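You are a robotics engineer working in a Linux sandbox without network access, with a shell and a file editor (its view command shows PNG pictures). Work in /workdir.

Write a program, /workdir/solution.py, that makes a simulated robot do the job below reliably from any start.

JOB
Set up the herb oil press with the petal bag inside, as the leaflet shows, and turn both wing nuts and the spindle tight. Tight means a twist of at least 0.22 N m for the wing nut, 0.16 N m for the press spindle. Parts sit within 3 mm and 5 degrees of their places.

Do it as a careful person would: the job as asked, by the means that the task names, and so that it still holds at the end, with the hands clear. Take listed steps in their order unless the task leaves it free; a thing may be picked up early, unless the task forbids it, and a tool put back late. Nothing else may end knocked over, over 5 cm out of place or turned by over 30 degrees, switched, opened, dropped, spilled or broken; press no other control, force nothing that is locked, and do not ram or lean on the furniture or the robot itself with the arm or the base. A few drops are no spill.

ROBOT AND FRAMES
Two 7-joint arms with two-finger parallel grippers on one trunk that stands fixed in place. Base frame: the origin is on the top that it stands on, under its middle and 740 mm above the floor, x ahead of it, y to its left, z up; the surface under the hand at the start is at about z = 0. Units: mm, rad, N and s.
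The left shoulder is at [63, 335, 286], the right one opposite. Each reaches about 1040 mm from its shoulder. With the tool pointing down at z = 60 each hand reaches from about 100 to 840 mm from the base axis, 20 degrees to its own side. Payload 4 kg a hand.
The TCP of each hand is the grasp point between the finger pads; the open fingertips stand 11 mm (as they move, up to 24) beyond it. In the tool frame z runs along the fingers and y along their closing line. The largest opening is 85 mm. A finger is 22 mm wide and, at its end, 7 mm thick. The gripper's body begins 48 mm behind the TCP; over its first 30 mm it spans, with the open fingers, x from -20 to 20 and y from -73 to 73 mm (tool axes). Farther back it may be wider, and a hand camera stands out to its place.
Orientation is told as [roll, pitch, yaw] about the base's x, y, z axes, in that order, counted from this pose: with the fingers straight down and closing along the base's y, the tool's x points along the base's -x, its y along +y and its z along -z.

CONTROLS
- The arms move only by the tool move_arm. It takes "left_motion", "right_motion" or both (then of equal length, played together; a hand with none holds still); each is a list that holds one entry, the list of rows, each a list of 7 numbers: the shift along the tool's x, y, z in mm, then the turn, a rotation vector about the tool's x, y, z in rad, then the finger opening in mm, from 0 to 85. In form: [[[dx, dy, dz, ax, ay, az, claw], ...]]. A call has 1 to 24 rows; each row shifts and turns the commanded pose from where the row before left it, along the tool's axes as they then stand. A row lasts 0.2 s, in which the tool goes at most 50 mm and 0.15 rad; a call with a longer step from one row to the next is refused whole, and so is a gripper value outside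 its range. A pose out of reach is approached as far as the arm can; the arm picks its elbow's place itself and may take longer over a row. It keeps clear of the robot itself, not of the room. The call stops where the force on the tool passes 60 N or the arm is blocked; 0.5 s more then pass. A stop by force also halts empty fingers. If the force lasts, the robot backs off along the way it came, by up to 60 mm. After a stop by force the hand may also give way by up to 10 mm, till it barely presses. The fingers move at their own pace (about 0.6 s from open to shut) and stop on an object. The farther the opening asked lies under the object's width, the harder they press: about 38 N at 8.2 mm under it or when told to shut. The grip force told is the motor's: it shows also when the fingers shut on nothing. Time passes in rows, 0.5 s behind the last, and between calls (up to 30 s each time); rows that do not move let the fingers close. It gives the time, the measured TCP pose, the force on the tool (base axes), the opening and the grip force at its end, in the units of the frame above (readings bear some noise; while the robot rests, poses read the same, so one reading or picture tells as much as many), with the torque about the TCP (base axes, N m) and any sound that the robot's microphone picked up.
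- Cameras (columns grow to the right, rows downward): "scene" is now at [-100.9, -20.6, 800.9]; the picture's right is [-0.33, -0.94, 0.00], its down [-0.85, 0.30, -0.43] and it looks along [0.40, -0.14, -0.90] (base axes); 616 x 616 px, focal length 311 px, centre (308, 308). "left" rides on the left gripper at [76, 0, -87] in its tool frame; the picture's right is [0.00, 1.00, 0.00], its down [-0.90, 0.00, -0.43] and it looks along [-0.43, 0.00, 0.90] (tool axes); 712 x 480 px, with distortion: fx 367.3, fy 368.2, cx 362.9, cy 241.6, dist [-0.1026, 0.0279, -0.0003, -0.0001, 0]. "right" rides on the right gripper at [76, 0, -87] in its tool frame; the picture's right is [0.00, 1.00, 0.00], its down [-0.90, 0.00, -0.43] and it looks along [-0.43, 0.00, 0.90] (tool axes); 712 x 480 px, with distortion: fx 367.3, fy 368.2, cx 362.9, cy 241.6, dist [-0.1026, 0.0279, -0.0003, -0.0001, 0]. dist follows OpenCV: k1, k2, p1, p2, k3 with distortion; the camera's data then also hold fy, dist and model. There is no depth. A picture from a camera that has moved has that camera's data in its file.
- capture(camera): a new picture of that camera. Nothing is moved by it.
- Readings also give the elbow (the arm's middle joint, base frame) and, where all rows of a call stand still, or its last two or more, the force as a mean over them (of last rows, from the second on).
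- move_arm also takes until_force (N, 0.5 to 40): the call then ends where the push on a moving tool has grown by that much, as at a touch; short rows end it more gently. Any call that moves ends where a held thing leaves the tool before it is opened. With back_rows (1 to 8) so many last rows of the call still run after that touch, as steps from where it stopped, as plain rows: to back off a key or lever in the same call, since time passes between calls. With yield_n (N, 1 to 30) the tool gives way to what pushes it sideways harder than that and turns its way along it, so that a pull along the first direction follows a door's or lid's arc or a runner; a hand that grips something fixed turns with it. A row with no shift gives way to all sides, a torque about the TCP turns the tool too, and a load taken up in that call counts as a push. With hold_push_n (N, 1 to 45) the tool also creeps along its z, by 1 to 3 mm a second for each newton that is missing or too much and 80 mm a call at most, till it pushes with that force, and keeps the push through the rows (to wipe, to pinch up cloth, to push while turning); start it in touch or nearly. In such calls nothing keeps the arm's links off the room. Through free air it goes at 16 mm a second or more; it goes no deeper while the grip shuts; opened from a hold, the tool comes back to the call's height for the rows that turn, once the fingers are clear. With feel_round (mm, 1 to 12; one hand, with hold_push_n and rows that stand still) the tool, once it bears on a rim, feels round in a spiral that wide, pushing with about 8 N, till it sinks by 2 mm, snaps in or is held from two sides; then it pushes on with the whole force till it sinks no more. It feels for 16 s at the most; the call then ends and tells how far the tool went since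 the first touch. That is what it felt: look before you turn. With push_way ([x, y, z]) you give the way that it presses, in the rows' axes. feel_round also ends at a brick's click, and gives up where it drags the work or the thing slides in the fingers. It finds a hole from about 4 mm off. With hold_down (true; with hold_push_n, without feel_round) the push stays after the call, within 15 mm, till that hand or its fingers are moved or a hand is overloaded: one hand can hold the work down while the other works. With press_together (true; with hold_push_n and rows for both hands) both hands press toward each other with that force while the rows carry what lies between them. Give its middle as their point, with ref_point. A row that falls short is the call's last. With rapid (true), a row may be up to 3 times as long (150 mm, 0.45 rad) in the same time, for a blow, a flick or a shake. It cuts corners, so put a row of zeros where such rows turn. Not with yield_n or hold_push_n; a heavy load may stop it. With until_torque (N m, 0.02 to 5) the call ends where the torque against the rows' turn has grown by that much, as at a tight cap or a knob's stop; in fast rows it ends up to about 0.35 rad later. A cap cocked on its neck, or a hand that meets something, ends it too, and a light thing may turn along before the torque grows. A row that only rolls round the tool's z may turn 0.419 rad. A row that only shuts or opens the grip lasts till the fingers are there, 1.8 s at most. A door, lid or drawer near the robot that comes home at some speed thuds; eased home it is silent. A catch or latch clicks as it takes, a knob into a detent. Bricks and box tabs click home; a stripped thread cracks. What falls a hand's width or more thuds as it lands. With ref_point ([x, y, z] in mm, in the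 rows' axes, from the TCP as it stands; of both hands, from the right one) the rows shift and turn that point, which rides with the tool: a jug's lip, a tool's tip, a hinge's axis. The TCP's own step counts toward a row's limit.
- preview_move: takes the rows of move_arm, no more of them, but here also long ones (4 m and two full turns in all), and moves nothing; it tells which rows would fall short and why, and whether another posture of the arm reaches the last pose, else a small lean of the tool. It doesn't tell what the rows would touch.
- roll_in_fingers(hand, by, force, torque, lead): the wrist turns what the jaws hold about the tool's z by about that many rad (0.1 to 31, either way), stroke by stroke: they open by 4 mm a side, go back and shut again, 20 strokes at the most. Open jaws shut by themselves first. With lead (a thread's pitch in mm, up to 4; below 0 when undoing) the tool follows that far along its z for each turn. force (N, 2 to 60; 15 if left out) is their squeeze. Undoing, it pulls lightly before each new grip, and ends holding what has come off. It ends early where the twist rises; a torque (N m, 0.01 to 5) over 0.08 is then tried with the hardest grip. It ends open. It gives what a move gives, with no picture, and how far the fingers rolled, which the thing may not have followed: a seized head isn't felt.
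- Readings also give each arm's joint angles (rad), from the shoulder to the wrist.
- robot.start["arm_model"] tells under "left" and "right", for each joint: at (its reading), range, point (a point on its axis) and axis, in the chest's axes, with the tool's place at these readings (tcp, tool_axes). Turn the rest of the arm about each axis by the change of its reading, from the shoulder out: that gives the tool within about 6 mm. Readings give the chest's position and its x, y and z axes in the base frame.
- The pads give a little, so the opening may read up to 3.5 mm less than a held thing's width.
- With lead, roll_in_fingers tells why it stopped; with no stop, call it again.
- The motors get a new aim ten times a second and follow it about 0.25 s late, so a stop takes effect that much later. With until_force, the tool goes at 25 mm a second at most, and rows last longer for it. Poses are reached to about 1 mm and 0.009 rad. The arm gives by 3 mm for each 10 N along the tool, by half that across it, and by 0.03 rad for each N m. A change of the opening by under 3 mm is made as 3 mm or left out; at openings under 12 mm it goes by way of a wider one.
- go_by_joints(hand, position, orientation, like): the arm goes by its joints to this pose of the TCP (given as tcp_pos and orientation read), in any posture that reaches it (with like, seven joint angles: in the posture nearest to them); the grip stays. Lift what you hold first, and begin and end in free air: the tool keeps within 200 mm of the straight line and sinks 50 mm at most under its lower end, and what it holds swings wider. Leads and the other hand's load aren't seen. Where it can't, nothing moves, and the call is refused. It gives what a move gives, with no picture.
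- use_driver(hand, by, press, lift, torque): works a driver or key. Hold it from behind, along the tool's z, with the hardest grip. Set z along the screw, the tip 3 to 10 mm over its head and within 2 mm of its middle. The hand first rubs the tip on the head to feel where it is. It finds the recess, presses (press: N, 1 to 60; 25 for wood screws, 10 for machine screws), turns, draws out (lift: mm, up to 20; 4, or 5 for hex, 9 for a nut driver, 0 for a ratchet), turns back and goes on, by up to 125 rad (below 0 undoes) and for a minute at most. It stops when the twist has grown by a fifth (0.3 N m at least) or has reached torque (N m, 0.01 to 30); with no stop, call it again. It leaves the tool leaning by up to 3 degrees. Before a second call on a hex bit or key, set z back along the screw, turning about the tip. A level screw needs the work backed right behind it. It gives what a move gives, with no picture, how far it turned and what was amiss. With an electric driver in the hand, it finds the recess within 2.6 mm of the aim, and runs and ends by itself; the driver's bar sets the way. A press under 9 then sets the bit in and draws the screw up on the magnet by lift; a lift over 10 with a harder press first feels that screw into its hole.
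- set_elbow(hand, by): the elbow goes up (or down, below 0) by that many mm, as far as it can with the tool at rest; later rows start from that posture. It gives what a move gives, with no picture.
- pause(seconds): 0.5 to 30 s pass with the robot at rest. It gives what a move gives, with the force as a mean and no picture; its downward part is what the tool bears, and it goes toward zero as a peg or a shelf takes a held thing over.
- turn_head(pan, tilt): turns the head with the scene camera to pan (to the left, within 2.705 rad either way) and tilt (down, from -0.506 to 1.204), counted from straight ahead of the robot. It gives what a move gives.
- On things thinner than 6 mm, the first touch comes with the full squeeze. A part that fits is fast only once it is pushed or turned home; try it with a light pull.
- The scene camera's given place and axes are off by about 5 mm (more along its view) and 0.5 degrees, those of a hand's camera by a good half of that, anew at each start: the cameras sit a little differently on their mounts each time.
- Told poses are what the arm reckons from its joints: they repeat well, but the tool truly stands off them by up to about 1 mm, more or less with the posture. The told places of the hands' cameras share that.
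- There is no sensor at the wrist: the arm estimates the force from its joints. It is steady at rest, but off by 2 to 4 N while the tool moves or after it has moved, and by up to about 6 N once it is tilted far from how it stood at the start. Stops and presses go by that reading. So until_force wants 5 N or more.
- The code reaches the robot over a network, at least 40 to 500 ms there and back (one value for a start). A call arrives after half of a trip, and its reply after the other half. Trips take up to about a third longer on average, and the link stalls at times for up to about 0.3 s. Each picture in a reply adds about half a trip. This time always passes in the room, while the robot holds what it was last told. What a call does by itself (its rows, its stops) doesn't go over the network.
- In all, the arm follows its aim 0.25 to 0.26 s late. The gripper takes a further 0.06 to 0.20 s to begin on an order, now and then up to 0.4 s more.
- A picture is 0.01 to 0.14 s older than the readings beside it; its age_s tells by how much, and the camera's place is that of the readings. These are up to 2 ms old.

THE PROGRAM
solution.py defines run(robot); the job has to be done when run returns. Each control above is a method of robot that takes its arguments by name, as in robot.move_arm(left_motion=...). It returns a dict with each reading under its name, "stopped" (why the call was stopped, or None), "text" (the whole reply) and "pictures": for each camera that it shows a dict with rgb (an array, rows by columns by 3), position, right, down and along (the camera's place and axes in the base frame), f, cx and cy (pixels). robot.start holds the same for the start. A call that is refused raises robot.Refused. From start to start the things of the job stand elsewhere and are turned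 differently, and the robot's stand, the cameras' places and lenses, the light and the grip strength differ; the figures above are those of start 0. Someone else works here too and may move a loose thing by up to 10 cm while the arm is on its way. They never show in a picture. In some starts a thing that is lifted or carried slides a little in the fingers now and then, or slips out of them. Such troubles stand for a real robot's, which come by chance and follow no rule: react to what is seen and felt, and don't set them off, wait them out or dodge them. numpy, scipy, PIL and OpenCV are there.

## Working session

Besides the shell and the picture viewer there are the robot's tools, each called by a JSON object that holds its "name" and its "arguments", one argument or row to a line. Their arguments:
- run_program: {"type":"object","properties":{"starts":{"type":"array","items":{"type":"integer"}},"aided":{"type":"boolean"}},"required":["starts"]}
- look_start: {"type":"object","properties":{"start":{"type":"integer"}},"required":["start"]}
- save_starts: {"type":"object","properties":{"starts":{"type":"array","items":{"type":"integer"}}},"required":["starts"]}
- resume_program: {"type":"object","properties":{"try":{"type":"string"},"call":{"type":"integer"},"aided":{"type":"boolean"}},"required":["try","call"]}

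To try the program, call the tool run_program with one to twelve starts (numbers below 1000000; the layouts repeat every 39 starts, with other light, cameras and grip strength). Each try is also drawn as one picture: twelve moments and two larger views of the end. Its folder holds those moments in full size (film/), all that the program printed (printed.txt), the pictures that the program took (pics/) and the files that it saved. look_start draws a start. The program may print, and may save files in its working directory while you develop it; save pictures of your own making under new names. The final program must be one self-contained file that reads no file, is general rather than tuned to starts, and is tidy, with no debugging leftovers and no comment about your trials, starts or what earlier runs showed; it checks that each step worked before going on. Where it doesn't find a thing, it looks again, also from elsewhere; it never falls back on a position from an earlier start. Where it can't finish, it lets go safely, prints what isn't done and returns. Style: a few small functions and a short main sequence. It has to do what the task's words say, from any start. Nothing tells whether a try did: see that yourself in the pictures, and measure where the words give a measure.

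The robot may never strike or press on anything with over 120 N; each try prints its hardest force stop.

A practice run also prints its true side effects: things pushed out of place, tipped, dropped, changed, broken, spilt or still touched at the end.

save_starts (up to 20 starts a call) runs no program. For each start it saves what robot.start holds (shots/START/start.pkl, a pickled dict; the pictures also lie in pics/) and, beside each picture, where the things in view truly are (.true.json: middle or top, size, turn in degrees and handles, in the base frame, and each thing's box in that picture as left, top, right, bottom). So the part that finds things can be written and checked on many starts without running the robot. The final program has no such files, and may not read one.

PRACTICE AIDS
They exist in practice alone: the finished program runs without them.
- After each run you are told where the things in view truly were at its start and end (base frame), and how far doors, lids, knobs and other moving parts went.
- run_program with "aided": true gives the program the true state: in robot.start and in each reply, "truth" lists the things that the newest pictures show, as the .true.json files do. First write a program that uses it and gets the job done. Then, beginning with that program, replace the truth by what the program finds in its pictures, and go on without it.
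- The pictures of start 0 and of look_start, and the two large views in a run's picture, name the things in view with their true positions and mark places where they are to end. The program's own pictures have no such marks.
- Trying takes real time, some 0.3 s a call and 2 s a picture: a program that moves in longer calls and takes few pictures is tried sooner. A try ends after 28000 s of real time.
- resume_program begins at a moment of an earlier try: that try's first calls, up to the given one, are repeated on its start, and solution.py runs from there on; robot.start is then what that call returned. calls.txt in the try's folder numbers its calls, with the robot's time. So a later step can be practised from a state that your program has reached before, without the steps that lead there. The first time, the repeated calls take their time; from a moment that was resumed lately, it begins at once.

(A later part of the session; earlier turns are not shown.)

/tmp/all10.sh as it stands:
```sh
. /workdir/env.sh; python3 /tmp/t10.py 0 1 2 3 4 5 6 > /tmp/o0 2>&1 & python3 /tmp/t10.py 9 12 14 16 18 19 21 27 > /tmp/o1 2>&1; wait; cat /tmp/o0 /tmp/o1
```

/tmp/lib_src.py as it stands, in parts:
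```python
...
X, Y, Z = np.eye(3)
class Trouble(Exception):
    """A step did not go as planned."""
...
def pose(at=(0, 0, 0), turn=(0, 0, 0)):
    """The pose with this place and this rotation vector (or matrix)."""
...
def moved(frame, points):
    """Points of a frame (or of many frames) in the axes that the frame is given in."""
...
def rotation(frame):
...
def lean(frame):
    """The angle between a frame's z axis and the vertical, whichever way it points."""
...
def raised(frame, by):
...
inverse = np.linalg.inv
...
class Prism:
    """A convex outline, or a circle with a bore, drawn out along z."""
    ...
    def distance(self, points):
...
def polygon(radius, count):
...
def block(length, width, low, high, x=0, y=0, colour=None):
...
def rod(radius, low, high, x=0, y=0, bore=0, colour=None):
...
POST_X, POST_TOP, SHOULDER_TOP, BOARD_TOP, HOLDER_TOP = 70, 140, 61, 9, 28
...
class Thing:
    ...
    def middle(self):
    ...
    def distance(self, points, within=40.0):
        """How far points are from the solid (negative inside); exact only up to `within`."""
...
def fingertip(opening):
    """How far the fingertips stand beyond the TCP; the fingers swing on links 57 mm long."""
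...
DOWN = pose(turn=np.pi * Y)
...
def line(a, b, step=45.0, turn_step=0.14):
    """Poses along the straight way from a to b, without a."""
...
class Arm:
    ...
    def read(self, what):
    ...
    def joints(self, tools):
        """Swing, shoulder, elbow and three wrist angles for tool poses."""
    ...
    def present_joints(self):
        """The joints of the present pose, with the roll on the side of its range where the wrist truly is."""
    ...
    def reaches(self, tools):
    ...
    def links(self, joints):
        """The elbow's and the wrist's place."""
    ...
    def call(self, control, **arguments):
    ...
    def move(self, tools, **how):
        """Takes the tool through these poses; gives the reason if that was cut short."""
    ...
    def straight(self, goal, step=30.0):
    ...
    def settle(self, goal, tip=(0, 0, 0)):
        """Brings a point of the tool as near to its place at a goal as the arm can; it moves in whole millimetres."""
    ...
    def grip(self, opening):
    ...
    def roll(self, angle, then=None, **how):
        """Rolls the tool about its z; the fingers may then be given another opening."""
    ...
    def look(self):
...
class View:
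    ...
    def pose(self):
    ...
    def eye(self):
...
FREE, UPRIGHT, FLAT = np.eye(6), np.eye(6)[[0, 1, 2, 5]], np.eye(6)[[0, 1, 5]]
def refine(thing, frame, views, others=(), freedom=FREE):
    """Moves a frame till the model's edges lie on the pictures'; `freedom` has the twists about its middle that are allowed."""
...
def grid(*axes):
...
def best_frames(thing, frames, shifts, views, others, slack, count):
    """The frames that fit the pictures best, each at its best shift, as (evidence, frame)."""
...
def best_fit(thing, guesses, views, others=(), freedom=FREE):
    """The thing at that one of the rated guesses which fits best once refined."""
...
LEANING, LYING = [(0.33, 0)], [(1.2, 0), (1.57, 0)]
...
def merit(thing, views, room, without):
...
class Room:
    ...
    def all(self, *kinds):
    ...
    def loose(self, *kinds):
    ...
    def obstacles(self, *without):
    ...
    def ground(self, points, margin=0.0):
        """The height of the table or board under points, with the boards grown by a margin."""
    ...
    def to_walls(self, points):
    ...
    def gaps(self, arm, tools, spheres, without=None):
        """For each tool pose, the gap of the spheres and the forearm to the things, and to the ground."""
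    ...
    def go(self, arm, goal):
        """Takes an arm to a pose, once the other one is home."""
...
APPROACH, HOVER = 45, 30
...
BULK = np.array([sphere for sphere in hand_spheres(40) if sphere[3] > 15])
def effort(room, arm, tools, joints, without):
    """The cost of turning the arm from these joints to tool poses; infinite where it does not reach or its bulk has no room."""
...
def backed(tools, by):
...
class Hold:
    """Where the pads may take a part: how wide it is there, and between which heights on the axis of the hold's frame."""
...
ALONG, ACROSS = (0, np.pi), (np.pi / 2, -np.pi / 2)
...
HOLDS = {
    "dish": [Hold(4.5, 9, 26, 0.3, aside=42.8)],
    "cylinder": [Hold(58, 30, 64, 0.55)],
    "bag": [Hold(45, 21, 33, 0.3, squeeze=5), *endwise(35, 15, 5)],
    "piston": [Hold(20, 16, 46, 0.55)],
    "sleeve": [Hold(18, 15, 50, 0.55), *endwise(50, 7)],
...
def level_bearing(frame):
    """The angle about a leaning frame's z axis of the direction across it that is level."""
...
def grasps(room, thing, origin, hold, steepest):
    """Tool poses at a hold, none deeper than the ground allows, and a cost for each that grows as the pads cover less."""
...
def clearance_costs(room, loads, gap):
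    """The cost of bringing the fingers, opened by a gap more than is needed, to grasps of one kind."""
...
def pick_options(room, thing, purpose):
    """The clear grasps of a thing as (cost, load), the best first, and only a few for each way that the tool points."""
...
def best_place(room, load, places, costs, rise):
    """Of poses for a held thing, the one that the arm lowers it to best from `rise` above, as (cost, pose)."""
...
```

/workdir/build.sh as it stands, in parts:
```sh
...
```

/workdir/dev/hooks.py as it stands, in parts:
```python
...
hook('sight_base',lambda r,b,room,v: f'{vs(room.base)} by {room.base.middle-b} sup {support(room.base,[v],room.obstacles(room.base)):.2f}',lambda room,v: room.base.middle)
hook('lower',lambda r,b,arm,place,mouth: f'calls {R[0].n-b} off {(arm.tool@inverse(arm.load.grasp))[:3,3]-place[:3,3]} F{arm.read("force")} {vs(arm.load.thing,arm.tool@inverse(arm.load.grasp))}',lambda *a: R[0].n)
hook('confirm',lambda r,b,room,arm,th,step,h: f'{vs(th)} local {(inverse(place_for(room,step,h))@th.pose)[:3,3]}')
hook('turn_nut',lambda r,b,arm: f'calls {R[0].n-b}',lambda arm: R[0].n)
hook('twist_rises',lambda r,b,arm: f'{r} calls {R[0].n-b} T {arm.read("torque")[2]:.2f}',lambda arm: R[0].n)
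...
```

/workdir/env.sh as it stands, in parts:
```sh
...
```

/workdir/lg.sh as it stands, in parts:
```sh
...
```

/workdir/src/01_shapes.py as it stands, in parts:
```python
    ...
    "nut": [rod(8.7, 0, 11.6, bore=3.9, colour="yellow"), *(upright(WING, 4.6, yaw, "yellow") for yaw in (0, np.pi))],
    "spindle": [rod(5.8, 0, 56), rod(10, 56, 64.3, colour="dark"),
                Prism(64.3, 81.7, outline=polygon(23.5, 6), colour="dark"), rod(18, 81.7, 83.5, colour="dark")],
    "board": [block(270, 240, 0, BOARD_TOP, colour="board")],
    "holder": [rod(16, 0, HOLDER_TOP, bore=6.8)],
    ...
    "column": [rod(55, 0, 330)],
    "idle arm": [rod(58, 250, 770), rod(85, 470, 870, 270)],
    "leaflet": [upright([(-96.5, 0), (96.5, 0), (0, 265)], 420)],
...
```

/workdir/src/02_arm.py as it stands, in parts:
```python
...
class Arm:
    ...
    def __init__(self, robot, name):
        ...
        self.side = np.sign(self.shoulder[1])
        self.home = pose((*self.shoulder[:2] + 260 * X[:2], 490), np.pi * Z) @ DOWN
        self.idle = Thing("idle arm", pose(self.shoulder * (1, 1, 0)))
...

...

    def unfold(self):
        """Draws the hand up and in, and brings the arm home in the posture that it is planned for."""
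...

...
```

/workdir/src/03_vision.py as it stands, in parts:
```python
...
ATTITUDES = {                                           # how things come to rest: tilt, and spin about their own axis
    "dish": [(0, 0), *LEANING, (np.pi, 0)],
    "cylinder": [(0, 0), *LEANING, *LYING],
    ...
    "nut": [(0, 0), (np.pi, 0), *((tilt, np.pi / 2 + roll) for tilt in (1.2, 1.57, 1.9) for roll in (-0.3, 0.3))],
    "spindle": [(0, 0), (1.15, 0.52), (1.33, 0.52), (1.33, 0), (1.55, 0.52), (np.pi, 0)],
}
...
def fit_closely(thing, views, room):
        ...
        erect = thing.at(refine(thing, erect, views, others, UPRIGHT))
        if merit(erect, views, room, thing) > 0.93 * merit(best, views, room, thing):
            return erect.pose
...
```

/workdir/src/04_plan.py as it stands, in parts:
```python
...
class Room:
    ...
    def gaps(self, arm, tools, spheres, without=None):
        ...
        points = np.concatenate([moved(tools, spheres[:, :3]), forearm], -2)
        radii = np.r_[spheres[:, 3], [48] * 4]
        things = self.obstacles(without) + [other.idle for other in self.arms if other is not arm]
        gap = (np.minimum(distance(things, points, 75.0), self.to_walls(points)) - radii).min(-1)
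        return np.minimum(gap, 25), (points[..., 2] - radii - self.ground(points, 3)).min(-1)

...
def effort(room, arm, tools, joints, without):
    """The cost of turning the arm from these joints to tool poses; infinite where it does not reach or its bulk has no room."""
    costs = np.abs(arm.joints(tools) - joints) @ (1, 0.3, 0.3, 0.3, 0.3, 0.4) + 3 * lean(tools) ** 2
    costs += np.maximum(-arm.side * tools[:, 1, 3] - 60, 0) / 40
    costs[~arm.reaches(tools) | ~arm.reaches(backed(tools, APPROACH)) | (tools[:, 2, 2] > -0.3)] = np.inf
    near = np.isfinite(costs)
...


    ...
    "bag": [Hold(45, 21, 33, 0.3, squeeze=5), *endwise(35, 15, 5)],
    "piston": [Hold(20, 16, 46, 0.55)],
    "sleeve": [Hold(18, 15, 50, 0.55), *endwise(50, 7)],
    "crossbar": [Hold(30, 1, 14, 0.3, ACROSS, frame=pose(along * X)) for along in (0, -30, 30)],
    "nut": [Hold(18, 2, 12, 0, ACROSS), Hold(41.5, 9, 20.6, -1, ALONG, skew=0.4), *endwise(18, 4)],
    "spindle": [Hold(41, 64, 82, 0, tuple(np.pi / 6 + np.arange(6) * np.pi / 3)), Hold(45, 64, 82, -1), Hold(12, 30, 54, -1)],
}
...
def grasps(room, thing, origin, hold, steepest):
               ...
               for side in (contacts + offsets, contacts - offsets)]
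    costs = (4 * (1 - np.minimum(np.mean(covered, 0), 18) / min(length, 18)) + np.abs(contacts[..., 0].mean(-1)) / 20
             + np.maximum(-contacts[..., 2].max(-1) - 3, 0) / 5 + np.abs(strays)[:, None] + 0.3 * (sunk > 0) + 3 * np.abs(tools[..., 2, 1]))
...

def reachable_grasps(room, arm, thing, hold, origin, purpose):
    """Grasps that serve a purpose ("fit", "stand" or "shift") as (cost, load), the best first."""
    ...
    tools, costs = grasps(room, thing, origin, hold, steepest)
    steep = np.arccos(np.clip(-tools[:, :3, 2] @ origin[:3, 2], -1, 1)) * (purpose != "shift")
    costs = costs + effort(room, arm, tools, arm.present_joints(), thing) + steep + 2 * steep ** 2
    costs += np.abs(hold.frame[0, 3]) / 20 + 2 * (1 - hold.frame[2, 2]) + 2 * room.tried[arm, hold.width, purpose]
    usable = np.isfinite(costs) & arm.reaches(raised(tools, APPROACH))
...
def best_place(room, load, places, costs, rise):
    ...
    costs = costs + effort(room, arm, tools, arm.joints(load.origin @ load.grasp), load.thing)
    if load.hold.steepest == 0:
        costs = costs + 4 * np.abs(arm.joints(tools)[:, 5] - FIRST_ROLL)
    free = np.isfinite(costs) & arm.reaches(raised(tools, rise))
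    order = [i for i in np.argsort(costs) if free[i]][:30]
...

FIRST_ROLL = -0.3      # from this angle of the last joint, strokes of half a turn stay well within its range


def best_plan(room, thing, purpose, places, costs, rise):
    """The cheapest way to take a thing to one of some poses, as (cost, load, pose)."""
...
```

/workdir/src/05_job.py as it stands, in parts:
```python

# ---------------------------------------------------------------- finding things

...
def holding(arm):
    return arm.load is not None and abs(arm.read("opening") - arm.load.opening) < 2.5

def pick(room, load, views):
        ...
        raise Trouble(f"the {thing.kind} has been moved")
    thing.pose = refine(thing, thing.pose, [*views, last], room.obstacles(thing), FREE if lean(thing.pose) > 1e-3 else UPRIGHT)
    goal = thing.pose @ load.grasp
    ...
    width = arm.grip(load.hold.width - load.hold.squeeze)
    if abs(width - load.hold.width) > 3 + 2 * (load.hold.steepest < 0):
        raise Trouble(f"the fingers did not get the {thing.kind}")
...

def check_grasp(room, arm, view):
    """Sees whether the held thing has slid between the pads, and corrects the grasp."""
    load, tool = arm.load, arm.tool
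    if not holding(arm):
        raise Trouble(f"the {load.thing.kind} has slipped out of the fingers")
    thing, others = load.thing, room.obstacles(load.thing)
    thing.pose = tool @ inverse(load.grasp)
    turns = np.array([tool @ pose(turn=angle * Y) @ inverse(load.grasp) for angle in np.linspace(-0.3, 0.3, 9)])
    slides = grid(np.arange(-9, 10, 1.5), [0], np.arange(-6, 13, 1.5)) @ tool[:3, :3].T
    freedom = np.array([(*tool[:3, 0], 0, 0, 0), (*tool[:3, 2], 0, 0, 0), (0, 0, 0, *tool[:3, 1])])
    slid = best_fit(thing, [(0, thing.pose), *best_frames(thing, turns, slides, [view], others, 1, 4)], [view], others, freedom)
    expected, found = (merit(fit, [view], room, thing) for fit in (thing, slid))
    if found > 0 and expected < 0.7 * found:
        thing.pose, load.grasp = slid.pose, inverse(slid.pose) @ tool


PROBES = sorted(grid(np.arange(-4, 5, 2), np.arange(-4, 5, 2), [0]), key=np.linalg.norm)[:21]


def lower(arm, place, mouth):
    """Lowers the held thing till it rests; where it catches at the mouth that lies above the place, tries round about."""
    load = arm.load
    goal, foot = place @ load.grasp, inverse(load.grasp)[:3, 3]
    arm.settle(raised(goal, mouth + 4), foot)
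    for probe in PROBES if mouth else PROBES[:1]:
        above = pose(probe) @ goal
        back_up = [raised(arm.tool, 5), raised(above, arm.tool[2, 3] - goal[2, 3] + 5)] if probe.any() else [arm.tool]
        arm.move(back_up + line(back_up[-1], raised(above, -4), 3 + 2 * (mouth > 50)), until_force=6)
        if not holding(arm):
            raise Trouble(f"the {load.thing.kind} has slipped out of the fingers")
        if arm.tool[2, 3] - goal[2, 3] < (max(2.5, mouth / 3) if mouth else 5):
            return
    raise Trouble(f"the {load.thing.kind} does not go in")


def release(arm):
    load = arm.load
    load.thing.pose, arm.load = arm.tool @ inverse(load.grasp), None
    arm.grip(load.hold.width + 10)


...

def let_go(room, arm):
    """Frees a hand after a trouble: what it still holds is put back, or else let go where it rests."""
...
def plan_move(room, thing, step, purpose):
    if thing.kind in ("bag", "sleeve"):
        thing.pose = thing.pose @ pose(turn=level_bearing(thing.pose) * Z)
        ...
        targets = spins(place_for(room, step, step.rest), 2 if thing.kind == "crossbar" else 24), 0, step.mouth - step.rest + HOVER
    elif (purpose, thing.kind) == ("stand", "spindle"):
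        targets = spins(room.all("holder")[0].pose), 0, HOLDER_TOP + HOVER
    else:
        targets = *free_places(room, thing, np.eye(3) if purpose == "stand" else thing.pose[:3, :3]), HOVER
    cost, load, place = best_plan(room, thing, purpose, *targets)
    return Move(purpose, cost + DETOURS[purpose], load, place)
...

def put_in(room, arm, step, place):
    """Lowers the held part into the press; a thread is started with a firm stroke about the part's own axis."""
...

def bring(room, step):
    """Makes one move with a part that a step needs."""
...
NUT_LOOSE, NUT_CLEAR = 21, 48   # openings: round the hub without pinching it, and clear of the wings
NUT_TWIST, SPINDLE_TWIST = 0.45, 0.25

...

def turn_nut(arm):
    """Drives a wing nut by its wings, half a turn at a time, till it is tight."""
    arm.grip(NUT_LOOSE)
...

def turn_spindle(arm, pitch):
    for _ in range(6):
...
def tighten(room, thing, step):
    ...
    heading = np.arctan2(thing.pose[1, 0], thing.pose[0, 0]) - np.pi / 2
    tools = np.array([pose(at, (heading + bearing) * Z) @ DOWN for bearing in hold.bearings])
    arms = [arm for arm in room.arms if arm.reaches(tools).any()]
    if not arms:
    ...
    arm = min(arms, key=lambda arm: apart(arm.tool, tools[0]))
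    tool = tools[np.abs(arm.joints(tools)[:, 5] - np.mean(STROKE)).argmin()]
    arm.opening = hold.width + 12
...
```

```bash
cd /workdir && cp -r src src_v5 && python3 - <<'EOF'
import re
def sub(path, old, new, count=1):
    s=open(path).read()
    assert s.count(old)>=1, (path, old[:60])
    assert count==0 or s.count(old)==count, (path, old[:60], s.count(old))
    open(path,'w').write(s.replace(old,new))
S,A,V,P,J=[f'src/{n}.py' for n in('01_shapes','02_arm','03_vision','04_plan','05_job')]
# shapes
sub(S,'''    "spindle": [rod(5.8, 0, 56), rod(10, 56, 64.3, colour="dark"),
                Prism(64.3, 81.7, outline=polygon(23.5, 6), colour="dark"), rod(18, 81.7, 83.5, colour="dark")],
''','''    "spindle": [rod(5.8, 0, 56), rod(10, 56, 64, colour="dark"), rod(22.4, 64, 82.5, colour="dark")],
''')
sub(S,'''    "idle arm": [rod(58, 250, 770), rod(85, 470, 870, 270)],''','''    "idle arm": [rod(75, 250, 770, 45), block(400, 110, 640, 830, 200), rod(85, 430, 830, 410)],''')
# arm
sub(A,"+ 260 * X[:2], 490)","+ 400 * X[:2], 450)")
s=open(A).read(); i=s.index('    def unfold(self):')
s=s[:i]+'''    def take_posture(self, tool):
        """Goes to a pose in the posture that the arm is planned for."""
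        swing, shoulder, elbow, *wrist = self.joints(tool)
        like = [-self.side * swing, shoulder, 0, elbow, self.side * wrist[0], wrist[1], self.side * wrist[2]]
        self.call("go_by_joints", hand=self.name, position=tool[:3, 3].tolist(), like=[float(angle) for angle in like],
                  orientation=Rotation.from_matrix((tool @ DOWN)[:3, :3]).as_euler("xyz").tolist())

    def unfold(self):
        """Draws the hand up and in, and brings the arm home."""
        self.move(line(self.tool, raised(self.tool, 40)))
        self.move(line(self.tool, pose((400, np.clip(self.tool[1, 3], -450, 450), 390), self.tool[:3, :3])))
        self.take_posture(self.home)

    def raise_elbow(self):
        """Brings the elbow back up if it has wandered to a side."""
        if not self.load and self.tool[2, 3] > 300 and abs(self.read("joint angles")[2]) > 0.5:
            with suppress(Trouble):
                self.take_posture(self.tool)
        off = np.linalg.norm(self.links(self.joints(self.tool))[0] - self.read("elbow"))
        if off > 60:
            self.call("set_elbow", hand=self.name, by=min(float(off), 400))
'''
open(A,'w').write(s)
# vision
sub(V,'"dish": [(0, 0), *LEANING, (np.pi, 0)],','"dish": [(0, 0), *LEANING],')
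sub(V,'"spindle": [(0, 0), (1.15, 0.52), (1.33, 0.52), (1.33, 0), (1.55, 0.52), (np.pi, 0)],','"spindle": [(0, 0), (1.15, 0), (1.33, 0), (1.55, 0), (np.pi, 0)],')
sub(V,'if merit(erect, views, room, thing) > 0.93 * merit(best, views, room, thing):','if thing.kind == "spindle" or merit(erect, views, room, thing) > 0.9 * merit(best, views, room, thing):')
# plan
sub(P,"radii = np.r_[spheres[:, 3], [48] * 4]","radii = np.r_[spheres[:, 3], 48, 48, 48, 72]")
sub(P,'''    costs = np.abs(arm.joints(tools) - joints) @ (1, 0.3, 0.3, 0.3, 0.3, 0.4) + 3 * lean(tools) ** 2
    costs += np.maximum(-arm.side * tools[:, 1, 3] - 60, 0) / 40
''','''    reached = arm.joints(tools)
    costs = np.abs(reached - joints) @ (1, 0.3, 0.3, 0.3, 0.3, 0.4) + 3 * lean(tools) ** 2
    costs += np.maximum(-arm.side * tools[:, 1, 3] - 60, 0) / 40
    outward = arm.side * (arm.links(reached)[0] - arm.shoulder)[:, 1]
    costs += np.maximum(outward - max(room.to_walls(arm.shoulder) - 200, 0), 0) / 20
''')
sub(P,'"nut": [Hold(18, 2, 12, 0, ACROSS),','"nut": [Hold(18, 2, 12, 0.55, ACROSS),')
sub(P,'''    "spindle": [Hold(41, 64, 82, 0, tuple(np.pi / 6 + np.arange(6) * np.pi / 3)), Hold(45, 64, 82, -1), Hold(12, 30, 54, -1)],''','''    "spindle": [Hold(45, 64, 82, 0), Hold(12, 30, 54, -1)],''')
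sub(P,"np.minimum(np.mean(covered, 0), 18) / min(length, 18)","np.minimum(np.mean(covered, 0), 28) / min(length, 28)")
sub(P,'''def reachable_grasps(room, arm, thing, hold, origin, purpose):''','''def attitude_for(frame, purpose):
    """How a thing is put down: on its foot, or else as it lies, and on its side if it is nearly upside down."""
    if purpose != "shift":
        return np.eye(3)
    return frame[:3, :3] if frame[2, 2] > -0.42 else pose(turn=np.copysign(np.pi / 2, frame[2, 1]) * X)[:3, :3]


def reachable_grasps(room, arm, thing, hold, origin, purpose):''')
sub(P,'''    steep = np.arccos(np.clip(-tools[:, :3, 2] @ origin[:3, 2], -1, 1)) * (purpose != "shift")
    costs = costs + effort(room, arm, tools, arm.present_joints(), thing) + steep + 2 * steep ** 2
''','''    up = origin[:3, :3] @ attitude_for(origin, purpose)[2]
    steep = np.arccos(np.clip(-tools[:, :3, 2] @ up, -1, 1))
    costs = costs + effort(room, arm, tools, arm.present_joints(), thing) + steep + 2 * steep ** 2 + 3 * np.abs(tools[:, :3, 1] @ up)
''')
sub(P,'''    if load.hold.steepest == 0:
        costs = costs + 4 * np.abs(arm.joints(tools)[:, 5] - FIRST_ROLL)
''','''    if load.thing.kind == "spindle" and load.hold.steepest == 0:      # the wrist has to roll on to start the thread
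        costs = costs + 4 * np.maximum(arm.joints(tools)[:, 5] - 0.8, 0)
''')
sub(P,'''FIRST_ROLL = -0.3      # from this angle of the last joint, strokes of half a turn stay well within its range


''','')
EOF
python3 - <<'EOF'
import re
J='/workdir/src/05_job.py'
s=open(J).read()
def between(a,b,new):
    global s
    i=s.index(a); j=s.index(b,i); s=s[:i]+new+s[j:]
def sub(old,new):
    global s
    assert s.count(old)==1,old; s=s.replace(old,new)
sub('abs(arm.read("opening") - arm.load.opening) < 2.5','arm.read("opening") > arm.opening + 1.5')
sub('''    thing.pose = refine(thing, thing.pose, [*views, last], room.obstacles(thing), FREE if lean(thing.pose) > 1e-3 else UPRIGHT)''','''    thing.pose = refine(thing, thing.pose, [*views, last], room.obstacles(thing), FREE if lean(thing.pose) > 1e-3 else UPRIGHT)''')
sub('> 3 + 2 * (load.hold.steepest < 0):','> 3 + load.hold.width / 25 + 2 * (load.hold.steepest < 0):')
between('def check_grasp','def release','''def check_grasp(room, arm, view):
    """Sees whether the held thing has slid or tilted between the pads, and corrects the grasp."""
    load, tool = arm.load, arm.tool
    if not holding(arm):
        raise Trouble(f"the {load.thing.kind} has slipped out of the fingers")
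    thing, others, pads = load.thing, room.obstacles(load.thing), tool @ pose((fingertip(load.opening) - 10) * Z)
    thing.pose = tool @ inverse(load.grasp)
    slides = grid(np.arange(-12, 13, 1.5), [0], np.arange(-6, 25, 1.5)) @ tool[:3, :3].T
    freedom = np.array([(*tool[:3, 0], 0, 0, 0), (*tool[:3, 2], 0, 0, 0), (0, 0, 0, *tool[:3, 1])])
    fits = [thing]
    for tilts, twists in (([0], freedom[:2]), (np.linspace(-1.1, 1.1, 23), freedom)):
        turns = np.array([pads @ pose(turn=tilt * Y) @ inverse(pads) @ thing.pose for tilt in tilts])
        fits.append(best_fit(thing, [(0, thing.pose), *best_frames(thing, turns, slides, [view], others, 1, 4)], [view], others, twists))
    kept, slid, tilted = (merit(fit, [view], room, thing) for fit in fits)
    if max(slid, tilted) > max(kept / 0.7, 0):
        before, thing.pose = thing.pose, fits[1 if slid > 0.85 * tilted else 2].pose
        load.grasp = inverse(thing.pose) @ tool
        if np.linalg.norm(rotation(inverse(before) @ thing.pose)) > 0.12:
            raise Trouble(f"the {thing.kind} has tilted in the fingers")


PROBES = sorted(grid(np.arange(-4, 5, 2), np.arange(-4, 5, 2), [0]), key=np.linalg.norm)[:13]


def sink(arm, goal, step):
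    """Goes down till the held thing bears on something; tells how far above the goal that is."""
    arm.move(line(arm.tool, goal, step), until_force=6)
    if not holding(arm):
        raise Trouble(f"the {arm.load.thing.kind} has slipped out of the fingers")
    return arm.tool[2, 3] - goal[2, 3]


def lower(room, arm, place, mouth):
    """Lowers the held thing till it rests; where it catches at the mouth that lies above the place, tries round about."""
    load = arm.load
    for probe in PROBES if mouth else PROBES[:1] * 3:
        goal = pose(probe) @ place @ load.grasp
        arm.straight(raised(goal, max(arm.tool[2, 3] - goal[2, 3], mouth + 4)), 15)
        if sink(arm, raised(goal, mouth + 4), 5) < 2.5:
            arm.settle(raised(goal, mouth + 4), inverse(load.grasp)[:3, 3])
            for _ in range(3):
                short = sink(arm, raised(goal, -4), 3 + 2 * (mouth > 50)) - 4
                if not 2 < short < mouth - 4:
                    break
            if short < (max(2.5, mouth / 3) if mouth else 5):
                return
        arm.straight(raised(arm.tool, max(goal[2, 3] + mouth - arm.tool[2, 3], 0) + 8), 10)
        check_grasp(room, arm, arm.look())
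    raise Trouble(f"the {load.thing.kind} does not go in")


''')
sub("    lower(arm, place, mouth)\n","    lower(room, arm, place, mouth)\n")
between('def let_go','# ------','''def resting_places(room, thing, frame, purpose):
    """Where a thing that lay at a frame may be put down: the poses, their costs, and the height to come from."""
    if (purpose, thing.kind) == ("stand", "spindle"):
        return spins(room.all("holder")[0].pose), 0, HOLDER_TOP + HOVER
    return *free_places(room, thing, attitude_for(frame, purpose)), HOVER


def put_aside(room, arm):
    """Puts the held thing down on free ground, on its foot if that can be done."""
    load = arm.load
    load.thing.pose = arm.tool @ inverse(load.grasp)
    arm.straight(raised(arm.tool, max(1, POST_TOP + 25 - moved(load.thing.pose, load.thing.corners)[:, 2].min())), 15)
    for frame, purpose in ((load.origin, "stand"), (load.origin, "shift"), (load.thing.pose, "shift")):
        cost, place = best_place(room, load, *resting_places(room, load.thing, frame, purpose))
        if np.isfinite(cost):
            return set_down(room, arm, place)


def let_go(room, arm):
    """Frees a hand after a trouble: what it still holds is put aside, or else let go where it comes to rest."""
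    for _ in range(3):
        if holding(arm):
            with suppress(Trouble):
                put_aside(room, arm)
    if holding(arm):
        arm.move(line(arm.tool, raised(arm.tool, 25 - arm.tool[2, 3]), 5), until_force=6)
    if arm.load:
        release(arm)
    arm.grip(max(arm.opening, arm.read("opening") + 8))
    arm.move(line(arm.tool, backed(arm.tool, APPROACH * (arm.tool[2, 3] < 200)), 15))


''')
sub('''    elif (purpose, thing.kind) == ("stand", "spindle"):
        targets = spins(room.all("holder")[0].pose), 0, HOLDER_TOP + HOVER
    else:
        targets = *free_places(room, thing, np.eye(3) if purpose == "stand" else thing.pose[:3, :3]), HOVER
''','''    else:
        targets = resting_places(room, thing, thing.pose, purpose)
''')
sub('''    if thing.kind in ("bag", "sleeve"):''','''    if all(prism.round for prism in thing.prisms):''')
between('def put_in','def bring','''def start_thread(arm, axis, pitch):
    """Gives a gripped wing nut or spindle a first stroke about its axis, with a light push."""
    grasp = inverse(axis) @ arm.tool
    arm.move([axis @ pose(-(1 + pitch * angle / (2 * np.pi)) * Z, -angle * Z) @ grasp for angle in np.linspace(0, 1.3, 11)],
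             until_torque=STROKE_TWIST)


def put_in(room, arm, step, place):
    """Lowers the held part into the press; the spindle's thread is started before it is let go."""
    load, mouth, spin = arm.load, step.mouth - step.rest, inverse(place_for(room, step, step.rest)) @ place
    room.go(arm, raised(place @ load.grasp, mouth + HOVER))
    view = arm.look()
    check_grasp(room, arm, view)
    sight_base(room, view)
    lower(room, arm, place_for(room, step, step.rest) @ spin, mouth)
    if step.kind == "spindle":
        start_thread(arm, arm.tool @ inverse(load.grasp), step.pitch)
    release(arm)
    confirm(room, arm, load.thing, step, step.rest if step.pitch else step.seat)


''')
between('NUT_TWIST, SPINDLE_TWIST','def turn_spindle','''STROKE_TWIST, NUT_TWIST, SPINDLE_TWIST = 0.33, 0.42, 0.25      # well above what is asked, since the torque is only estimated


def twist_rises(arm):
    """Goes on in small steps from where a stroke met resistance; tells whether the nut is tight."""
    for _ in range(16):
        if arm.read("torque")[2] > NUT_TWIST:
            return True
        arm.roll(0.035)
    return False


def turn_nut(arm, hold, pitch):
    """Starts a wing nut in a firm grip, then drives it by its wings, half a turn at a time, till it is tight."""
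    if abs(arm.grip(hold.width - hold.squeeze) - hold.width) > 3:
        raise Trouble("the fingers did not get the wing nut's hub")
    start_thread(arm, arm.tool @ DOWN, pitch)
    arm.grip(NUT_LOOSE)
    for _ in range(24):
        if arm.roll(max(0.05, STROKE[1] - arm.present_joints()[5]), until_torque=STROKE_TWIST) and twist_rises(arm):
            arm.opening = NUT_LOOSE + 13
            return arm.roll(-0.5)
        if arm.present_joints()[5] > STROKE[1] - 0.1:
            arm.opening = NUT_CLEAR
            arm.roll(STROKE[0] - STROKE[1], then=NUT_LOOSE)
    raise Trouble("the wing nut does not get tight")


''')
sub("for bearing in hold.bearings])\n    arms","for bearing in hold.bearings or np.arange(12) * np.pi / 6])\n    arms")
sub("tool = tools[np.abs(arm.joints(tools)[:, 5] - np.mean(STROKE)).argmin()]","tool = tools[np.abs(arm.joints(tools)[:, 5] + 0.7).argmin()]")
sub("        turn_nut(arm)\n","        turn_nut(arm, hold, step.pitch)\n")
open(J,'w').write(s)
H='/workdir/dev/hooks.py'; s=open(H).read()
sub("hook('lower',lambda r,b,arm,place,mouth:","hook('lower',lambda r,b,room,arm,place,mouth:")
sub("hook('turn_nut',lambda r,b,arm: f'calls {R[0].n-b}',lambda arm: R[0].n)","hook('turn_nut',lambda r,b,*a: f'calls {R[0].n-b}',lambda *a: R[0].n)\nhook('put_aside',lambda r,b,*a: '')")
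open(H,'w').write(s)
EOF
./build.sh dev/hooks.py; cat dev/lib.py | head -12; grep -n "all(prism.round" src/*.py
```

```text
1681 solution.py
"""dev: the program's sources as a module, plus drawing"""
import glob,sys,time
sys.path.insert(0,'/workdir/dev')
exec(compile(''.join(open(f).read() for f in sorted(glob.glob('/workdir/src/0*.py'))),'/tmp/lib_src.py','exec'))
open('/tmp/lib_src.py','w').write(''.join(open(f).read() for f in sorted(glob.glob('/workdir/src/0*.py'))))
from data import load,surveys,log
np.set_printoptions(precision=2,suppress=True,linewidth=200); cv2.setNumThreads(1)
def tool_of(r,h): return pose(r[h+'_tcp_pos'],Rotation.from_euler('xyz',r[h+'_orientation']).as_matrix())@DOWN
def views_of(shots,mounts):
    return [View(s['picture'],mounts.get(s['camera']),None if s['camera']=='scene' else hand_model(tool_of(s['reading'],s['camera']),s['reading'][s['camera']+'_opening'])) for s in shots]
def draw(view,things,focus=None,size=300,others=(),label='',half=None):
    if focus is None: s=1; c=view.size/2; W,H=view.size
src/03_vision.py:265:        count = 1 if np.sin(tilt) < 0.01 and all(prism.round for prism in thing.prisms) else int(np.clip(thing.radius, 24, 72))
src/05_job.py:269:    if all(prism.round for prism in thing.prisms):
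```

```bash
cd /workdir && python3 - <<'EOF'
J='/workdir/src/05_job.py'
s=open(J).read()
s=s.replace("for probe in PROBES if mouth else PROBES[:1] * 3:","for probe in [0 * Z, *PROBES] if mouth else [0 * Z] * 3:")
open(J,'w').write(s)
EOF
./build.sh dev/hooks.py; time bash /tmp/all10.sh | cut -c1-330; cat /tmp/t8.py
```

```text
1681 solution.py
Still running in the background as job /tmp/bash_jobs.1000/deca51a91476 (pid 5074).
```

```bash
sleep 120; cat /tmp/o0 /tmp/o1 | cut -c1-330; cat /tmp/t8.py
```

```text
0 | dis 0: R(17) !!v:the right hand cannot get a look at the dish | cyl 0: L(18) !!v:the left hand cannot get a look at the cylinder | bag 0: R(16) !!v:the right hand cannot get a look at the bag | pis 0: R15>15(19) !!v:the right hand cannot get a look at the piston | sle 0: R8>8(17) !!v:the right hand cannot get a look at the s
1 | dis 0: L15>15(19) !!v:the left hand cannot get a look at the dish | cyl 0: L(16) !!v:the left hand cannot get a look at the cylinder | bag 68: stL27>45(31) !!v:the left hand cannot get a look at the bag | pis 0: L15>15(17) !!v:the left hand cannot get a look at the piston | sle 0: R8>8(16) !!v:the right hand cannot get a loo
2 | dis 0: R(18) !!v:the right hand cannot get a look at the dish | cyl 0: L15>15(19) !!v:the left hand cannot get a look at the cylinder | bag 22: L22>0(18) !!v:the left hand cannot get a look at the bag | pis 15: L0>15(20) !!v:the left hand cannot get a look at the piston | sle 0: R8>8(16) !!v:the right hand cannot get a look 
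3 | dis 0: L8>8(18) !!v:the left hand cannot get a look at the dish | cyl 0: L23>23(18) !!v:the left hand cannot get a look at the cylinder | bag 0: L(16) !!v:the left hand cannot get a look at the bag | pis 0: L(17) !!v:the left hand cannot get a look at the piston | sle 0: R(16) !!v:the right hand cannot get a look at the slee
4 | dis 0: R(18) !!v:the right hand cannot get a look at the dish | cyl 0: L(18) !!v:the left hand cannot get a look at the cylinder | bag 0: R(18) !!v:the right hand cannot get a look at the bag | pis 0: L15>15(20) !!v:the left hand cannot get a look at the piston | sle 88: shR10>10(32) !!v:the right hand cannot get a look at t
5 | dis 0: R(18) !!v:the right hand cannot get a look at the dish | cyl 0: L15>15(20) !!v:the left hand cannot get a look at the cylinder | bag 0: L(18) !!v:the left hand cannot get a look at the bag | pis 0: L15>15(20) !!v:the left hand cannot get a look at the piston | sle 0: R8>8(16) !!v:the right hand cannot get a look at th
6 | dis 0: R(18) !!v:the right hand cannot get a look at the dish | cyl 0: L15>15(20) !!v:the left hand cannot get a look at the cylinder | bag 15: R0>15(18) !!v:the right hand cannot get a look at the bag | pis 0: L15>15(20) !!v:the left hand cannot get a look at the piston | sle 0: R8>8(16) !!v:the right hand cannot get a look
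9 | dis 0: L15>15(18) !!v:the left hand cannot get a look at the dish | cyl 0: L(16) !!v:the left hand cannot get a look at the cylinder | bag 0: L8>8(17) !!v:the left hand cannot get a look at the bag | pis 21: L21>0(18) !!v:the left hand cannot get a look at the piston | sle 0: R(16) !!v:the right hand cannot get a look at the
12 | dis 0: L8>8(18) !!v:the left hand cannot get a look at the dish | cyl 0: L15>15(17) !!v:the left hand cannot get a look at the cylinder | bag 0: L(16) !!v:the left hand cannot get a look at the bag | pis 0: L8>8(17) !!v:the left hand cannot get a look at the piston | sle 0: R(16) !!v:the right hand cannot get a look at the 
14 | dis 0: R(18) !!v:the right hand cannot get a look at the dish | cyl 0: L15>15(20) !!v:the left hand cannot get a look at the cylinder | bag 0: R(16) !!v:the right hand cannot get a look at the bag | pis 0: L15>15(20) !!v:the left hand cannot get a look at the piston | sle 0: R8>8(16) !!v:the right hand cannot get a look at 
16 | dis 0: R8>8(18) !!v:the right hand cannot get a look at the dish | cyl 0: L15>15(20) !!v:the left hand cannot get a look at the cylinder | bag 20: L2(18) !!v:the left hand cannot get a look at the bag | pis 0: L15>15(20) !!v:the left hand cannot get a look at the piston | sle 0: R8>8(16) !!v:the right hand cannot get a look
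18 | dis 0: R(18) !!v:the right hand cannot get a look at the dish | cyl 15: L15>0(18) !!v:the left hand cannot get a look at the cylinder | bag 0: L8>8(19) !!v:the left hand cannot get a look at the bag | pis 0: R15>15(17) !!v:the right hand cannot get a look at the piston | sle 0: R8>8(16) !!v:the right hand cannot get a look 
19 | dis 0: R(17) !!v:the right hand cannot get a look at the dish | cyl 15: L15>0(19) !!v:the left hand cannot get a look at the cylinder | bag 29: R29>0(17) !!v:the right hand cannot get a look at the bag | pis 0: L15>15(20) !!v:the left hand cannot get a look at the piston | sle 0: R8>8(16) !!v:the right hand cannot get a loo
21 | dis 0: R(18) !!v:the right hand cannot get a look at the dish | cyl 0: L15>15(20) !!v:the left hand cannot get a look at the cylinder | bag 0: R(18) !!v:the right hand cannot get a look at the bag | pis 0: L15>15(20) !!v:the left hand cannot get a look at the piston | sle 0: R8>8(16) !!v:the right hand cannot get a look at 
import sys,pickle; sys.path.insert(0,'/workdir/dev')
from lib import *
out={}
for d in surveys()[int(sys.argv[1])::2]:
    shots,tr=load(d); M=dict(left=pose(),right=pose()); V=views_of(shots,M); T={t['kind']:t for t in tr}; t0=time.time(); room=read_scene(V[0]); base=room.things[0]; o=d[-7:]
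    p0=base.pose[:3,3].copy(); ok=calibrate(V[4:8],base); sh=pose(base.pose[:3,3]-p0); ok2=calibrate(V[11:15],base)
    for t in room.things[1:]: t.pose=sh@t.pose
    room.things+=[Thing('column',pose(p)) for p in ((60,335,0),(60,-335,0),(0,0,0))]
    HV=V[1:4]+V[8:11]; find_fixtures(HV,room); o+=f' {int(ok)}{int(ok2)}'
    for th in room.all('board','leaflet','pegs'):
        c=min([t for t in tr if th.kind.replace('pegs','sboard') in t['kind']],key=lambda t:np.linalg.norm(t['centre'][:2]-th.pose[:2,3]))
        o+=f" {th.kind[:3]} {np.linalg.norm(th.pose[:2,3]-c['centre'][:2]):.0f}/{(np.degrees(rotation(th.pose)[2])-c['yaw']-90+90)%180-90:.0f} {support(th,HV,room.obstacles(th)):.2f}"
    o=d[-7:]; n=len(room.things); t0=time.time(); identify(room,HV)
    for th in room.things[n:]:
        c=min([t for t in tr if t['kind']==th.kind],key=lambda t:np.linalg.norm(th.middle-t['centre'])); e=np.linalg.norm(th.middle-c['centre']); tl=np.degrees(np.arccos(th.pose[2,2]))-c['tilt']
        if th.kind in REVERSIBLE: tl=np.degrees(lean(th.pose))-min(c['tilt'],180-c['tilt'])
        o+=f" {th.kind[:3]}{support(th,nearest_views(HV,th.middle,room),room.obstacles(th)):.2f}".replace('0.','.')+(f'!{e:.0f}/{tl:.0f}' if e>4 or abs(tl)>8 else '')
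    o+=f' n={len(room.things)-n}'
    print(o,f'{time.time()-t0:.0f}s',flush=True); out[d]=(M,[(t.kind,t.pose) for t in room.things])
pickle.dump(out,open(f'/tmp/fits{sys.argv[1]}.pkl','wb'))
```

```bash
cd /workdir && sed -i 's/distance(things, points, 75.0), self.to_walls/distance(things, points, 100.0), self.to_walls/' src/04_plan.py && ./build.sh dev/hooks.py; time bash /tmp/all10.sh | cut -c1-300
```

```text
1681 solution.py
0 | nut 90: stR30>60(19) R(4) | spi 78: stR20>68(16) R(2) 74s 20
1 | bag 68: stL27>45(16) L(3) | sle 90: stL30>60(21) L(4) | nut 90: stR45>45(17) R(5) | spi 80: stR32>52(11) R(2) 52s 14
2 | pis 15: L0>15(11) | nut 89: stR36>52(20) R(4) | spi 66: stR43>23(6) R(2) 41s 8
3 | nut 90: shR4>4(13) stR45>45(17) R(4) | spi 69: stR39>30(8) R(2) 43s 10
4 | pis 0: L15>15(10) | sle 88: shR10>10(14) stR43>45(15) R8>8(4) | sle 89: shR17>17(16) stL44>45(15) L(5) | nut 92: stR47>45(18) R(4) | spi 73: stR38>38(9) R(2) 73s 19
5 | pis 0: L15>15(10) | nut 90: stR30>60(17) R(4) | nut 103: shR13>13(14) shR13>13(12) shR13>13(12) | spi 82: stR37>45(11) R(2) 42s 12
6 | pis 0: L15>15(10) | nut 92: stR47>45(17) R(4) | nut 92: shR7>7(11) stR47>45(15) R(5) | spi 68: stR40>30n(13) R(2) 49s 13
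9 | sle 87: stR42>45(18) R(6) | nut 90: stR45>45(14) R(6) | spi 71: stR24>52(11) R(2) 67s 21
12 | nut 69: stR32>38(14) R(5) | spi 79: stR43>38(14) R(2) 36s 9
14 | pis 0: L15>15(10) | nut 88: shR6>6(9) stR43>45(13) R(4) | nut 92: shR2>2(11) stR40>53(18) R(5) | spi 72: stR17>68(14) R(2) 64s 15
16 | pis 0: L15>15(10) | nut 90: stR45>45(18) R(5) 31s 6
18 | nut 89: shR8>8(13) stL44>45(14) L(5) | spi 70: stR16>68(15) R(2) 36s 6
19 | pis 0: L15>15(10) | spi 67: stR17>60n(15) R(2) 25s 4
21 | pis 0: L15>15(10) | sle 90: shR15>15(12) stR45>45(14) R(5) | nut 93: shR12>12(11) stR41>52(13) R(4) | spi 73: stR35>37(7) R(2) 50s 12
27 | bag 82: L68>15(13) | nut 89: shR6>6(9) stR36>52(15) R(5) | nut 90: shR4>4(12) stR38>52(16) R(5) | spi 68: stR38>30(6) R(2) 58s 12

real	6m15.425s
user	11m12.424s
sys	0m12.568s
```

```bash
cd /workdir && cat > dev/ed.py <<'EOF'
import glob
def _f(old):
    fs=[f for f in sorted(glob.glob('/workdir/src/0*.py'))+['/workdir/dev/hooks.py'] if old in open(f).read()]
    assert len(fs)==1,(fs,old[:70]); return fs[0],open(fs[0]).read()
def sub(old,new):
    f,s=_f(old); assert s.count(old)==1,(s.count(old),old[:70]); open(f,'w').write(s.replace(old,new))
def between(a,b,new):
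    f,s=_f(a); assert s.count(a)==1,a; i=s.index(a); j=s.index(b,i+1) if b else len(s); open(f,'w').write(s[:i]+new+s[j:])
EOF
. ./env.sh; python3 - <<'EOF'
from ed import *
sub('"piston": [Hold(20, 16, 46, 0.55)]','"piston": [Hold(20, 24, 46, 0.55)]')
between('def attitude_for','def reachable_grasps','''def attitude_for(thing, frame, purpose):
    """How a thing from a frame is put down: on its foot, unless it does not stand and is only shifted."""
    if purpose != "shift" or frame[2, 2] > 0.6:
        return np.eye(3)
    tilt = 1.25 if thing.kind == "spindle" else np.pi / 2
    return (pose(turn=-tilt * X) @ pose(turn=-level_bearing(frame) * Z))[:3, :3]


''')
sub("attitude_for(origin, purpose)[2]","attitude_for(thing, origin, purpose)[2]")
sub("attitude_for(frame, purpose)), HOVER","attitude_for(thing, frame, purpose)), HOVER")
EOF
./build.sh dev/hooks.py
cat > /tmp/t11.py <<'EOF'
from offline import *
import re
src=open('/tmp/t10.py').read()
for n,kind,tilt,spin in eval(sys.argv[1]):
    k=[s.kind for s in STEPS].index(kind); room=room_of(n,k); step=STEPS[k]; th=room.loose(kind)[0]
    for o in room.loose(kind)[1:]: room.things.remove(o)
    if tilt is not None:
        f=pose(turn=.7*Z)@pose(turn=np.radians(tilt)*X)@pose(turn=spin*Z); c=th.middle; g=room.ground(c[None])[0]
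        th.pose=pose((*c[:2],g-moved(f@pose(-th.centre),th.corners)[:,2].min()))@f@pose(-th.centre)
    w=f'{n} {kind} {tilt}:'
    for i in range(4):
        try: m=next_move(room,[th],step)
        except Trouble as e: w+=f' !!{e}'; break
        ld=m.load; w+=f" {ld.thing.kind[:3]} {m.purpose} w{ld.hold.width} {ld.arm.name[0]}{np.degrees(lean(ld.origin@ld.grasp)):.0f}>{np.degrees(lean(m.place@ld.grasp)):.0f} z{ld.grasp[2,3]:.0f} ({m.cost-DETOURS[m.purpose]:.0f})"
        if m.purpose=='fit': break
        ld.thing.pose=m.place
    print(w,flush=True)
EOF
python3 /tmp/t11.py "[(5,'piston',None,0),(6,'piston',112,0),(5,'piston',92,0),(5,'nut',103,0),(5,'nut',120,0),(3,'nut',180,0),(3,'cylinder',90,0),(3,'dish',None,0),(3,'cylinder',None,0),(3,'sleeve',None,0)]" > /tmp/o0 2>&1 & python3 /tmp/t11.py "[(5,'spindle',180,0),(3,'spindle',180,0),(6,'nut',125,.5),(6,'nut',25,0),(6,'crossbar',90,0),(6,'bag',90,0),(6,'bag',None,0),(6,'crossbar',None,0)]" >/tmp/o1 2>&1; wait; cat /tmp/o0 /tmp/o1
```

```text
1682 solution.py
5 piston None: pis fit w20 l0>0 z53 (6)
6 piston 112: pis shift w20 l14>8 z34 (11) pis stand w20 l53>38 z41 (14) pis fit w20 r0>0 z53 (4)
5 piston 92: pis shift w20 l10>8 z39 (9) pis fit w20 l61>30 z58 (16)
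5 nut 103: nut shift w41.5 r5>7 z3 (12) nut stand w41.5 r45>45 z24 (12) nut fit w18 r0>0 z25 (4)
5 nut 120: !!the nut cannot be grasped
3 nut 180: !!the nut cannot be grasped
3 cylinder 90: cyl stand w58 l38>52 z55 (15) cyl fit w58 l0>0 z54 (3)
3 dish None: dis fit w4.5 l8>8 z37 (5)
3 cylinder None: cyl fit w58 l30>30 z54 (6)
3 sleeve None: sle fit w18 r0>0 z47 (4)
5 spindle 180: !!the spindle cannot be grasped
3 spindle 180: spi shift w12 r60>48 z21 (30) spi stand w45 l42>30 z81 (12) spi fit w45 r0>0 z85 (2)
6 nut 125: nut shift w18 r35>1 z9 (18) nut shift w18 r1>1 z9 (11) nut shift w18 r1>1 z9 (11) nut shift w18 r1>1 z9 (11)
6 nut 25: nut stand w41.5 r18>7 z32 (7) nut fit w18 r0>0 z25 (5)
6 crossbar 90: nut shift w18 r10>9 z9 (14) !!the crossbar cannot be grasped
6 bag 90: bag stand w45 l38>52 z36 (14) bag fit w45 r0>0 z42 (3)
6 bag None: bag fit w45 r15>0 z42 (4)
6 crossbar None: cro fit w30 r15>15 z26 (5)
```

```bash
cd /workdir && . ./env.sh; cat > /tmp/t12.py <<'EOF'
from offline import *
for n,kind,tilt,spin in eval(sys.argv[1]):
    k=[s.kind for s in STEPS].index(kind); room=room_of(n,k); step=STEPS[k]; th=room.loose(kind)[0]
    for o in room.loose(kind)[1:]: room.things.remove(o)
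    f=pose(turn=.7*Z)@pose(turn=np.radians(tilt)*X)@pose(turn=spin*Z); c=th.middle; g=room.ground(c[None])[0]
    th.pose=pose((*c[:2],g-moved(f@pose(-th.centre),th.corners)[:,2].min()))@f@pose(-th.centre)
    print(n,kind,tilt,th.middle,g,[(o.kind,round(float(o.distance(th.middle[None],99.)[0]))) for o in room.obstacles(th) if o.distance(th.middle[None],99.)[0]<60], room.ground(moved(th.pose,th.corners)).min())
    for h in HOLDS[kind]:
        t,c=grasps(room,th,th.pose,h,np.pi); r=reachable_grasps(room,room.arms[1],th,h,th.pose,'shift')
        print('  ',h.width,len(t),len(r),r and round(r[0][0],1), r and np.isfinite(np.minimum(*[clearance_costs(room,[l for _,l in r],g) for g in (16,8)])).sum())
    o=pick_options(room,th,'shift'); T=resting_places(room,th,th.pose,'shift')
    print('  ',len(o),[(round(c,1),l.hold.width,round(best_place(room,l,*T)[0],1)) for c,l in o[:60:6]])
EOF
python3 /tmp/t12.py "[(5,'nut',120,0),(3,'nut',180,0),(5,'spindle',180,0)]" 2>&1 | sed 's/np.float64//g'; ./lg.sh 021_start35 | grep "nut" | cut -c1-150 | tail -22
```

```text
5 nut 120 [ 322.78 -548.74    7.73] 0.0 [('pegs', 14)] 0.0
   18 0 0 [] []
   41.5 870 0 [] []
   18 230 0 [] []
   18 24 0 [] []
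   0 []
3 nut 180 [ 339.02 -455.3    11.2 ] 0.0 [('pegs', 21)] 0.0
   18 652 5 13.4 5
   41.5 364 0 [] []
   18 0 0 [] []
   18 0 0 [] []
   5 [((16.0), 18, inf)]
5 spindle 180 [ 295.06 -278.63   41.25] 0.0 [('base', 51)] 0.0
   45 6604 44 13.3 41
   12 16304 348 12.2 257
   295 [((12.6), 12, inf), ((13.2), 12, inf), ((14.0), 12, inf), ((14.4), 12, inf), ((14.6), 12, inf), ((14.7), 12, inf), ((14.9), 12, inf), ((15.0), 45, inf), ((15.2), 12, inf), ((15.5), 12, inf)]
next_move #569 nut shift 35 right w41.5/57.5 tilt 0>0 to [ 360. -122.   13.] [3s]
inspect #573 nut [ 360. -112.    8.] err[ 0.  -0.6  0. ] t121/121 moved 1.0 sup 0.93 [1s]
next_move #573 nut shift 36 right w41.5/57.5 tilt 1>1 to [ 360. -122.   14.] [3s]
next_move #588 nut shift 38 right w41.5/57.5 tilt 1>1 to [ 361. -122.   14.] [3s]
inspect #592 nut [ 359. -112.    7.] err[-1.1  0.1 -0.6] t120/121 moved 1.4 sup 0.85 [1s]
next_move #592 nut shift 38 left w41.5/57.5 tilt 0>0 to [ 361. -122.   14.] [3s]
next_move #606 nut shift 38 left w41.5/57.5 tilt 0>0 to [ 361. -122.   14.] [3s]
inspect #610 nut [ 359. -111.    8.] err[-0.4 -0.  -0.4] t119/121 moved 1.1 sup 0.86 [1s]
next_move #610 nut shift 38 left w41.5/57.5 tilt 1>1 to [ 361. -122.   13.] [3s]
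next_move #625 nut shift 39 right w41.5/57.5 tilt 1>1 to [ 361. -122.   13.] [3s]
inspect #631 nut [ 360. -108.    8.] err[-0.5  0.1 -0.1] t120/121 moved 6.3 sup 0.89 [1s]
next_move #631 nut shift 38 right w41.5/57.5 tilt 0>0 to [ 360. -122.   13.] [3s]
next_move #646 nut shift 39 right w41.5/57.5 tilt 0>0 to [ 360. -122.   13.] [3s]
inspect #652 nut [ 359. -112.    8.] err[-0.6  0.3  0.3] t120/121 moved 0.6 sup 0.92 [1s]
next_move #652 nut shift 40 right w41.5/57.5 tilt 0>0 to [ 361. -122.   13.] [3s]
next_move #667 nut shift 41 right w41.5/57.5 tilt 0>0 to [ 361. -122.   13.] [3s]
inspect #671 nut [ 359. -111.    7.] err[-0.6 -0.2 -0.6] t120/121 moved 1.5 sup 0.87 [1s]
next_move #671 nut shift 42 left w41.5/57.5 tilt 0>0 to [ 361. -122.   14.] [3s]
next_move #685 nut shift 42 left w41.5/57.5 tilt 0>0 to [ 361. -122.   14.] [3s]
inspect #689 nut [ 360. -112.    7.] err[-0.4 -0.2 -0.7] t119/121 moved 1.1 sup 0.85 [1s]
next_move #689 nut shift 42 left w41.5/57.5 tilt 1>1 to [ 361. -122.   13.] [3s]
TROUBLE #702: the nut does not stay in its place @ carry_out < _run_code < _run_module_as_main
```

```bash
cd /workdir && . ./env.sh; cat >> /tmp/t12.py <<'EOF'
    arm=room.arms[1]; print('walls',room.back,room.right,room.left)
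    for h in HOLDS[kind][:2]:
        t,c=grasps(room,th,th.pose,h,np.pi)
        if len(t):
            ok=arm.reaches(t)&arm.reaches(backed(t,45))&(t[:,2,2]<-.3); g=np.min(room.gaps(arm,np.array([t[ok],backed(t[ok],45)]),BULK,th),1)
            print(h.width,ok.sum(),np.percentile(g,(50,100),axis=1).T, np.unique(np.degrees(lean(t[ok])).round()))
EOF
python3 /tmp/t12.py "[(5,'nut',120,0),(5,'nut',103,0),(3,'nut',180,0)]" 2>&1 | sed 's/np.float64//g' | cut -c1-200
```

```text
5 nut 120 [ 322.78 -548.74    7.73] 0.0 [('pegs', 14)] 0.0
   18 0 0 [] []
   41.5 870 0 [] []
   18 230 0 [] []
   18 24 0 [] []
   0 []
walls 638.5571367648774 -738.3026586715647 441.6973413284353
Traceback (most recent call last):
  File "/tmp/t12.py", line 18, in <module>
    print(h.width,ok.sum(),np.percentile(g,(50,100),axis=1).T, np.unique(np.degrees(lean(t[ok])).round()))
                           ~~~~~~~~~~~~~^^^^^^^^^^^^^^^^^^^
IndexError: index -1 is out of bounds for axis 0 with size 0
```

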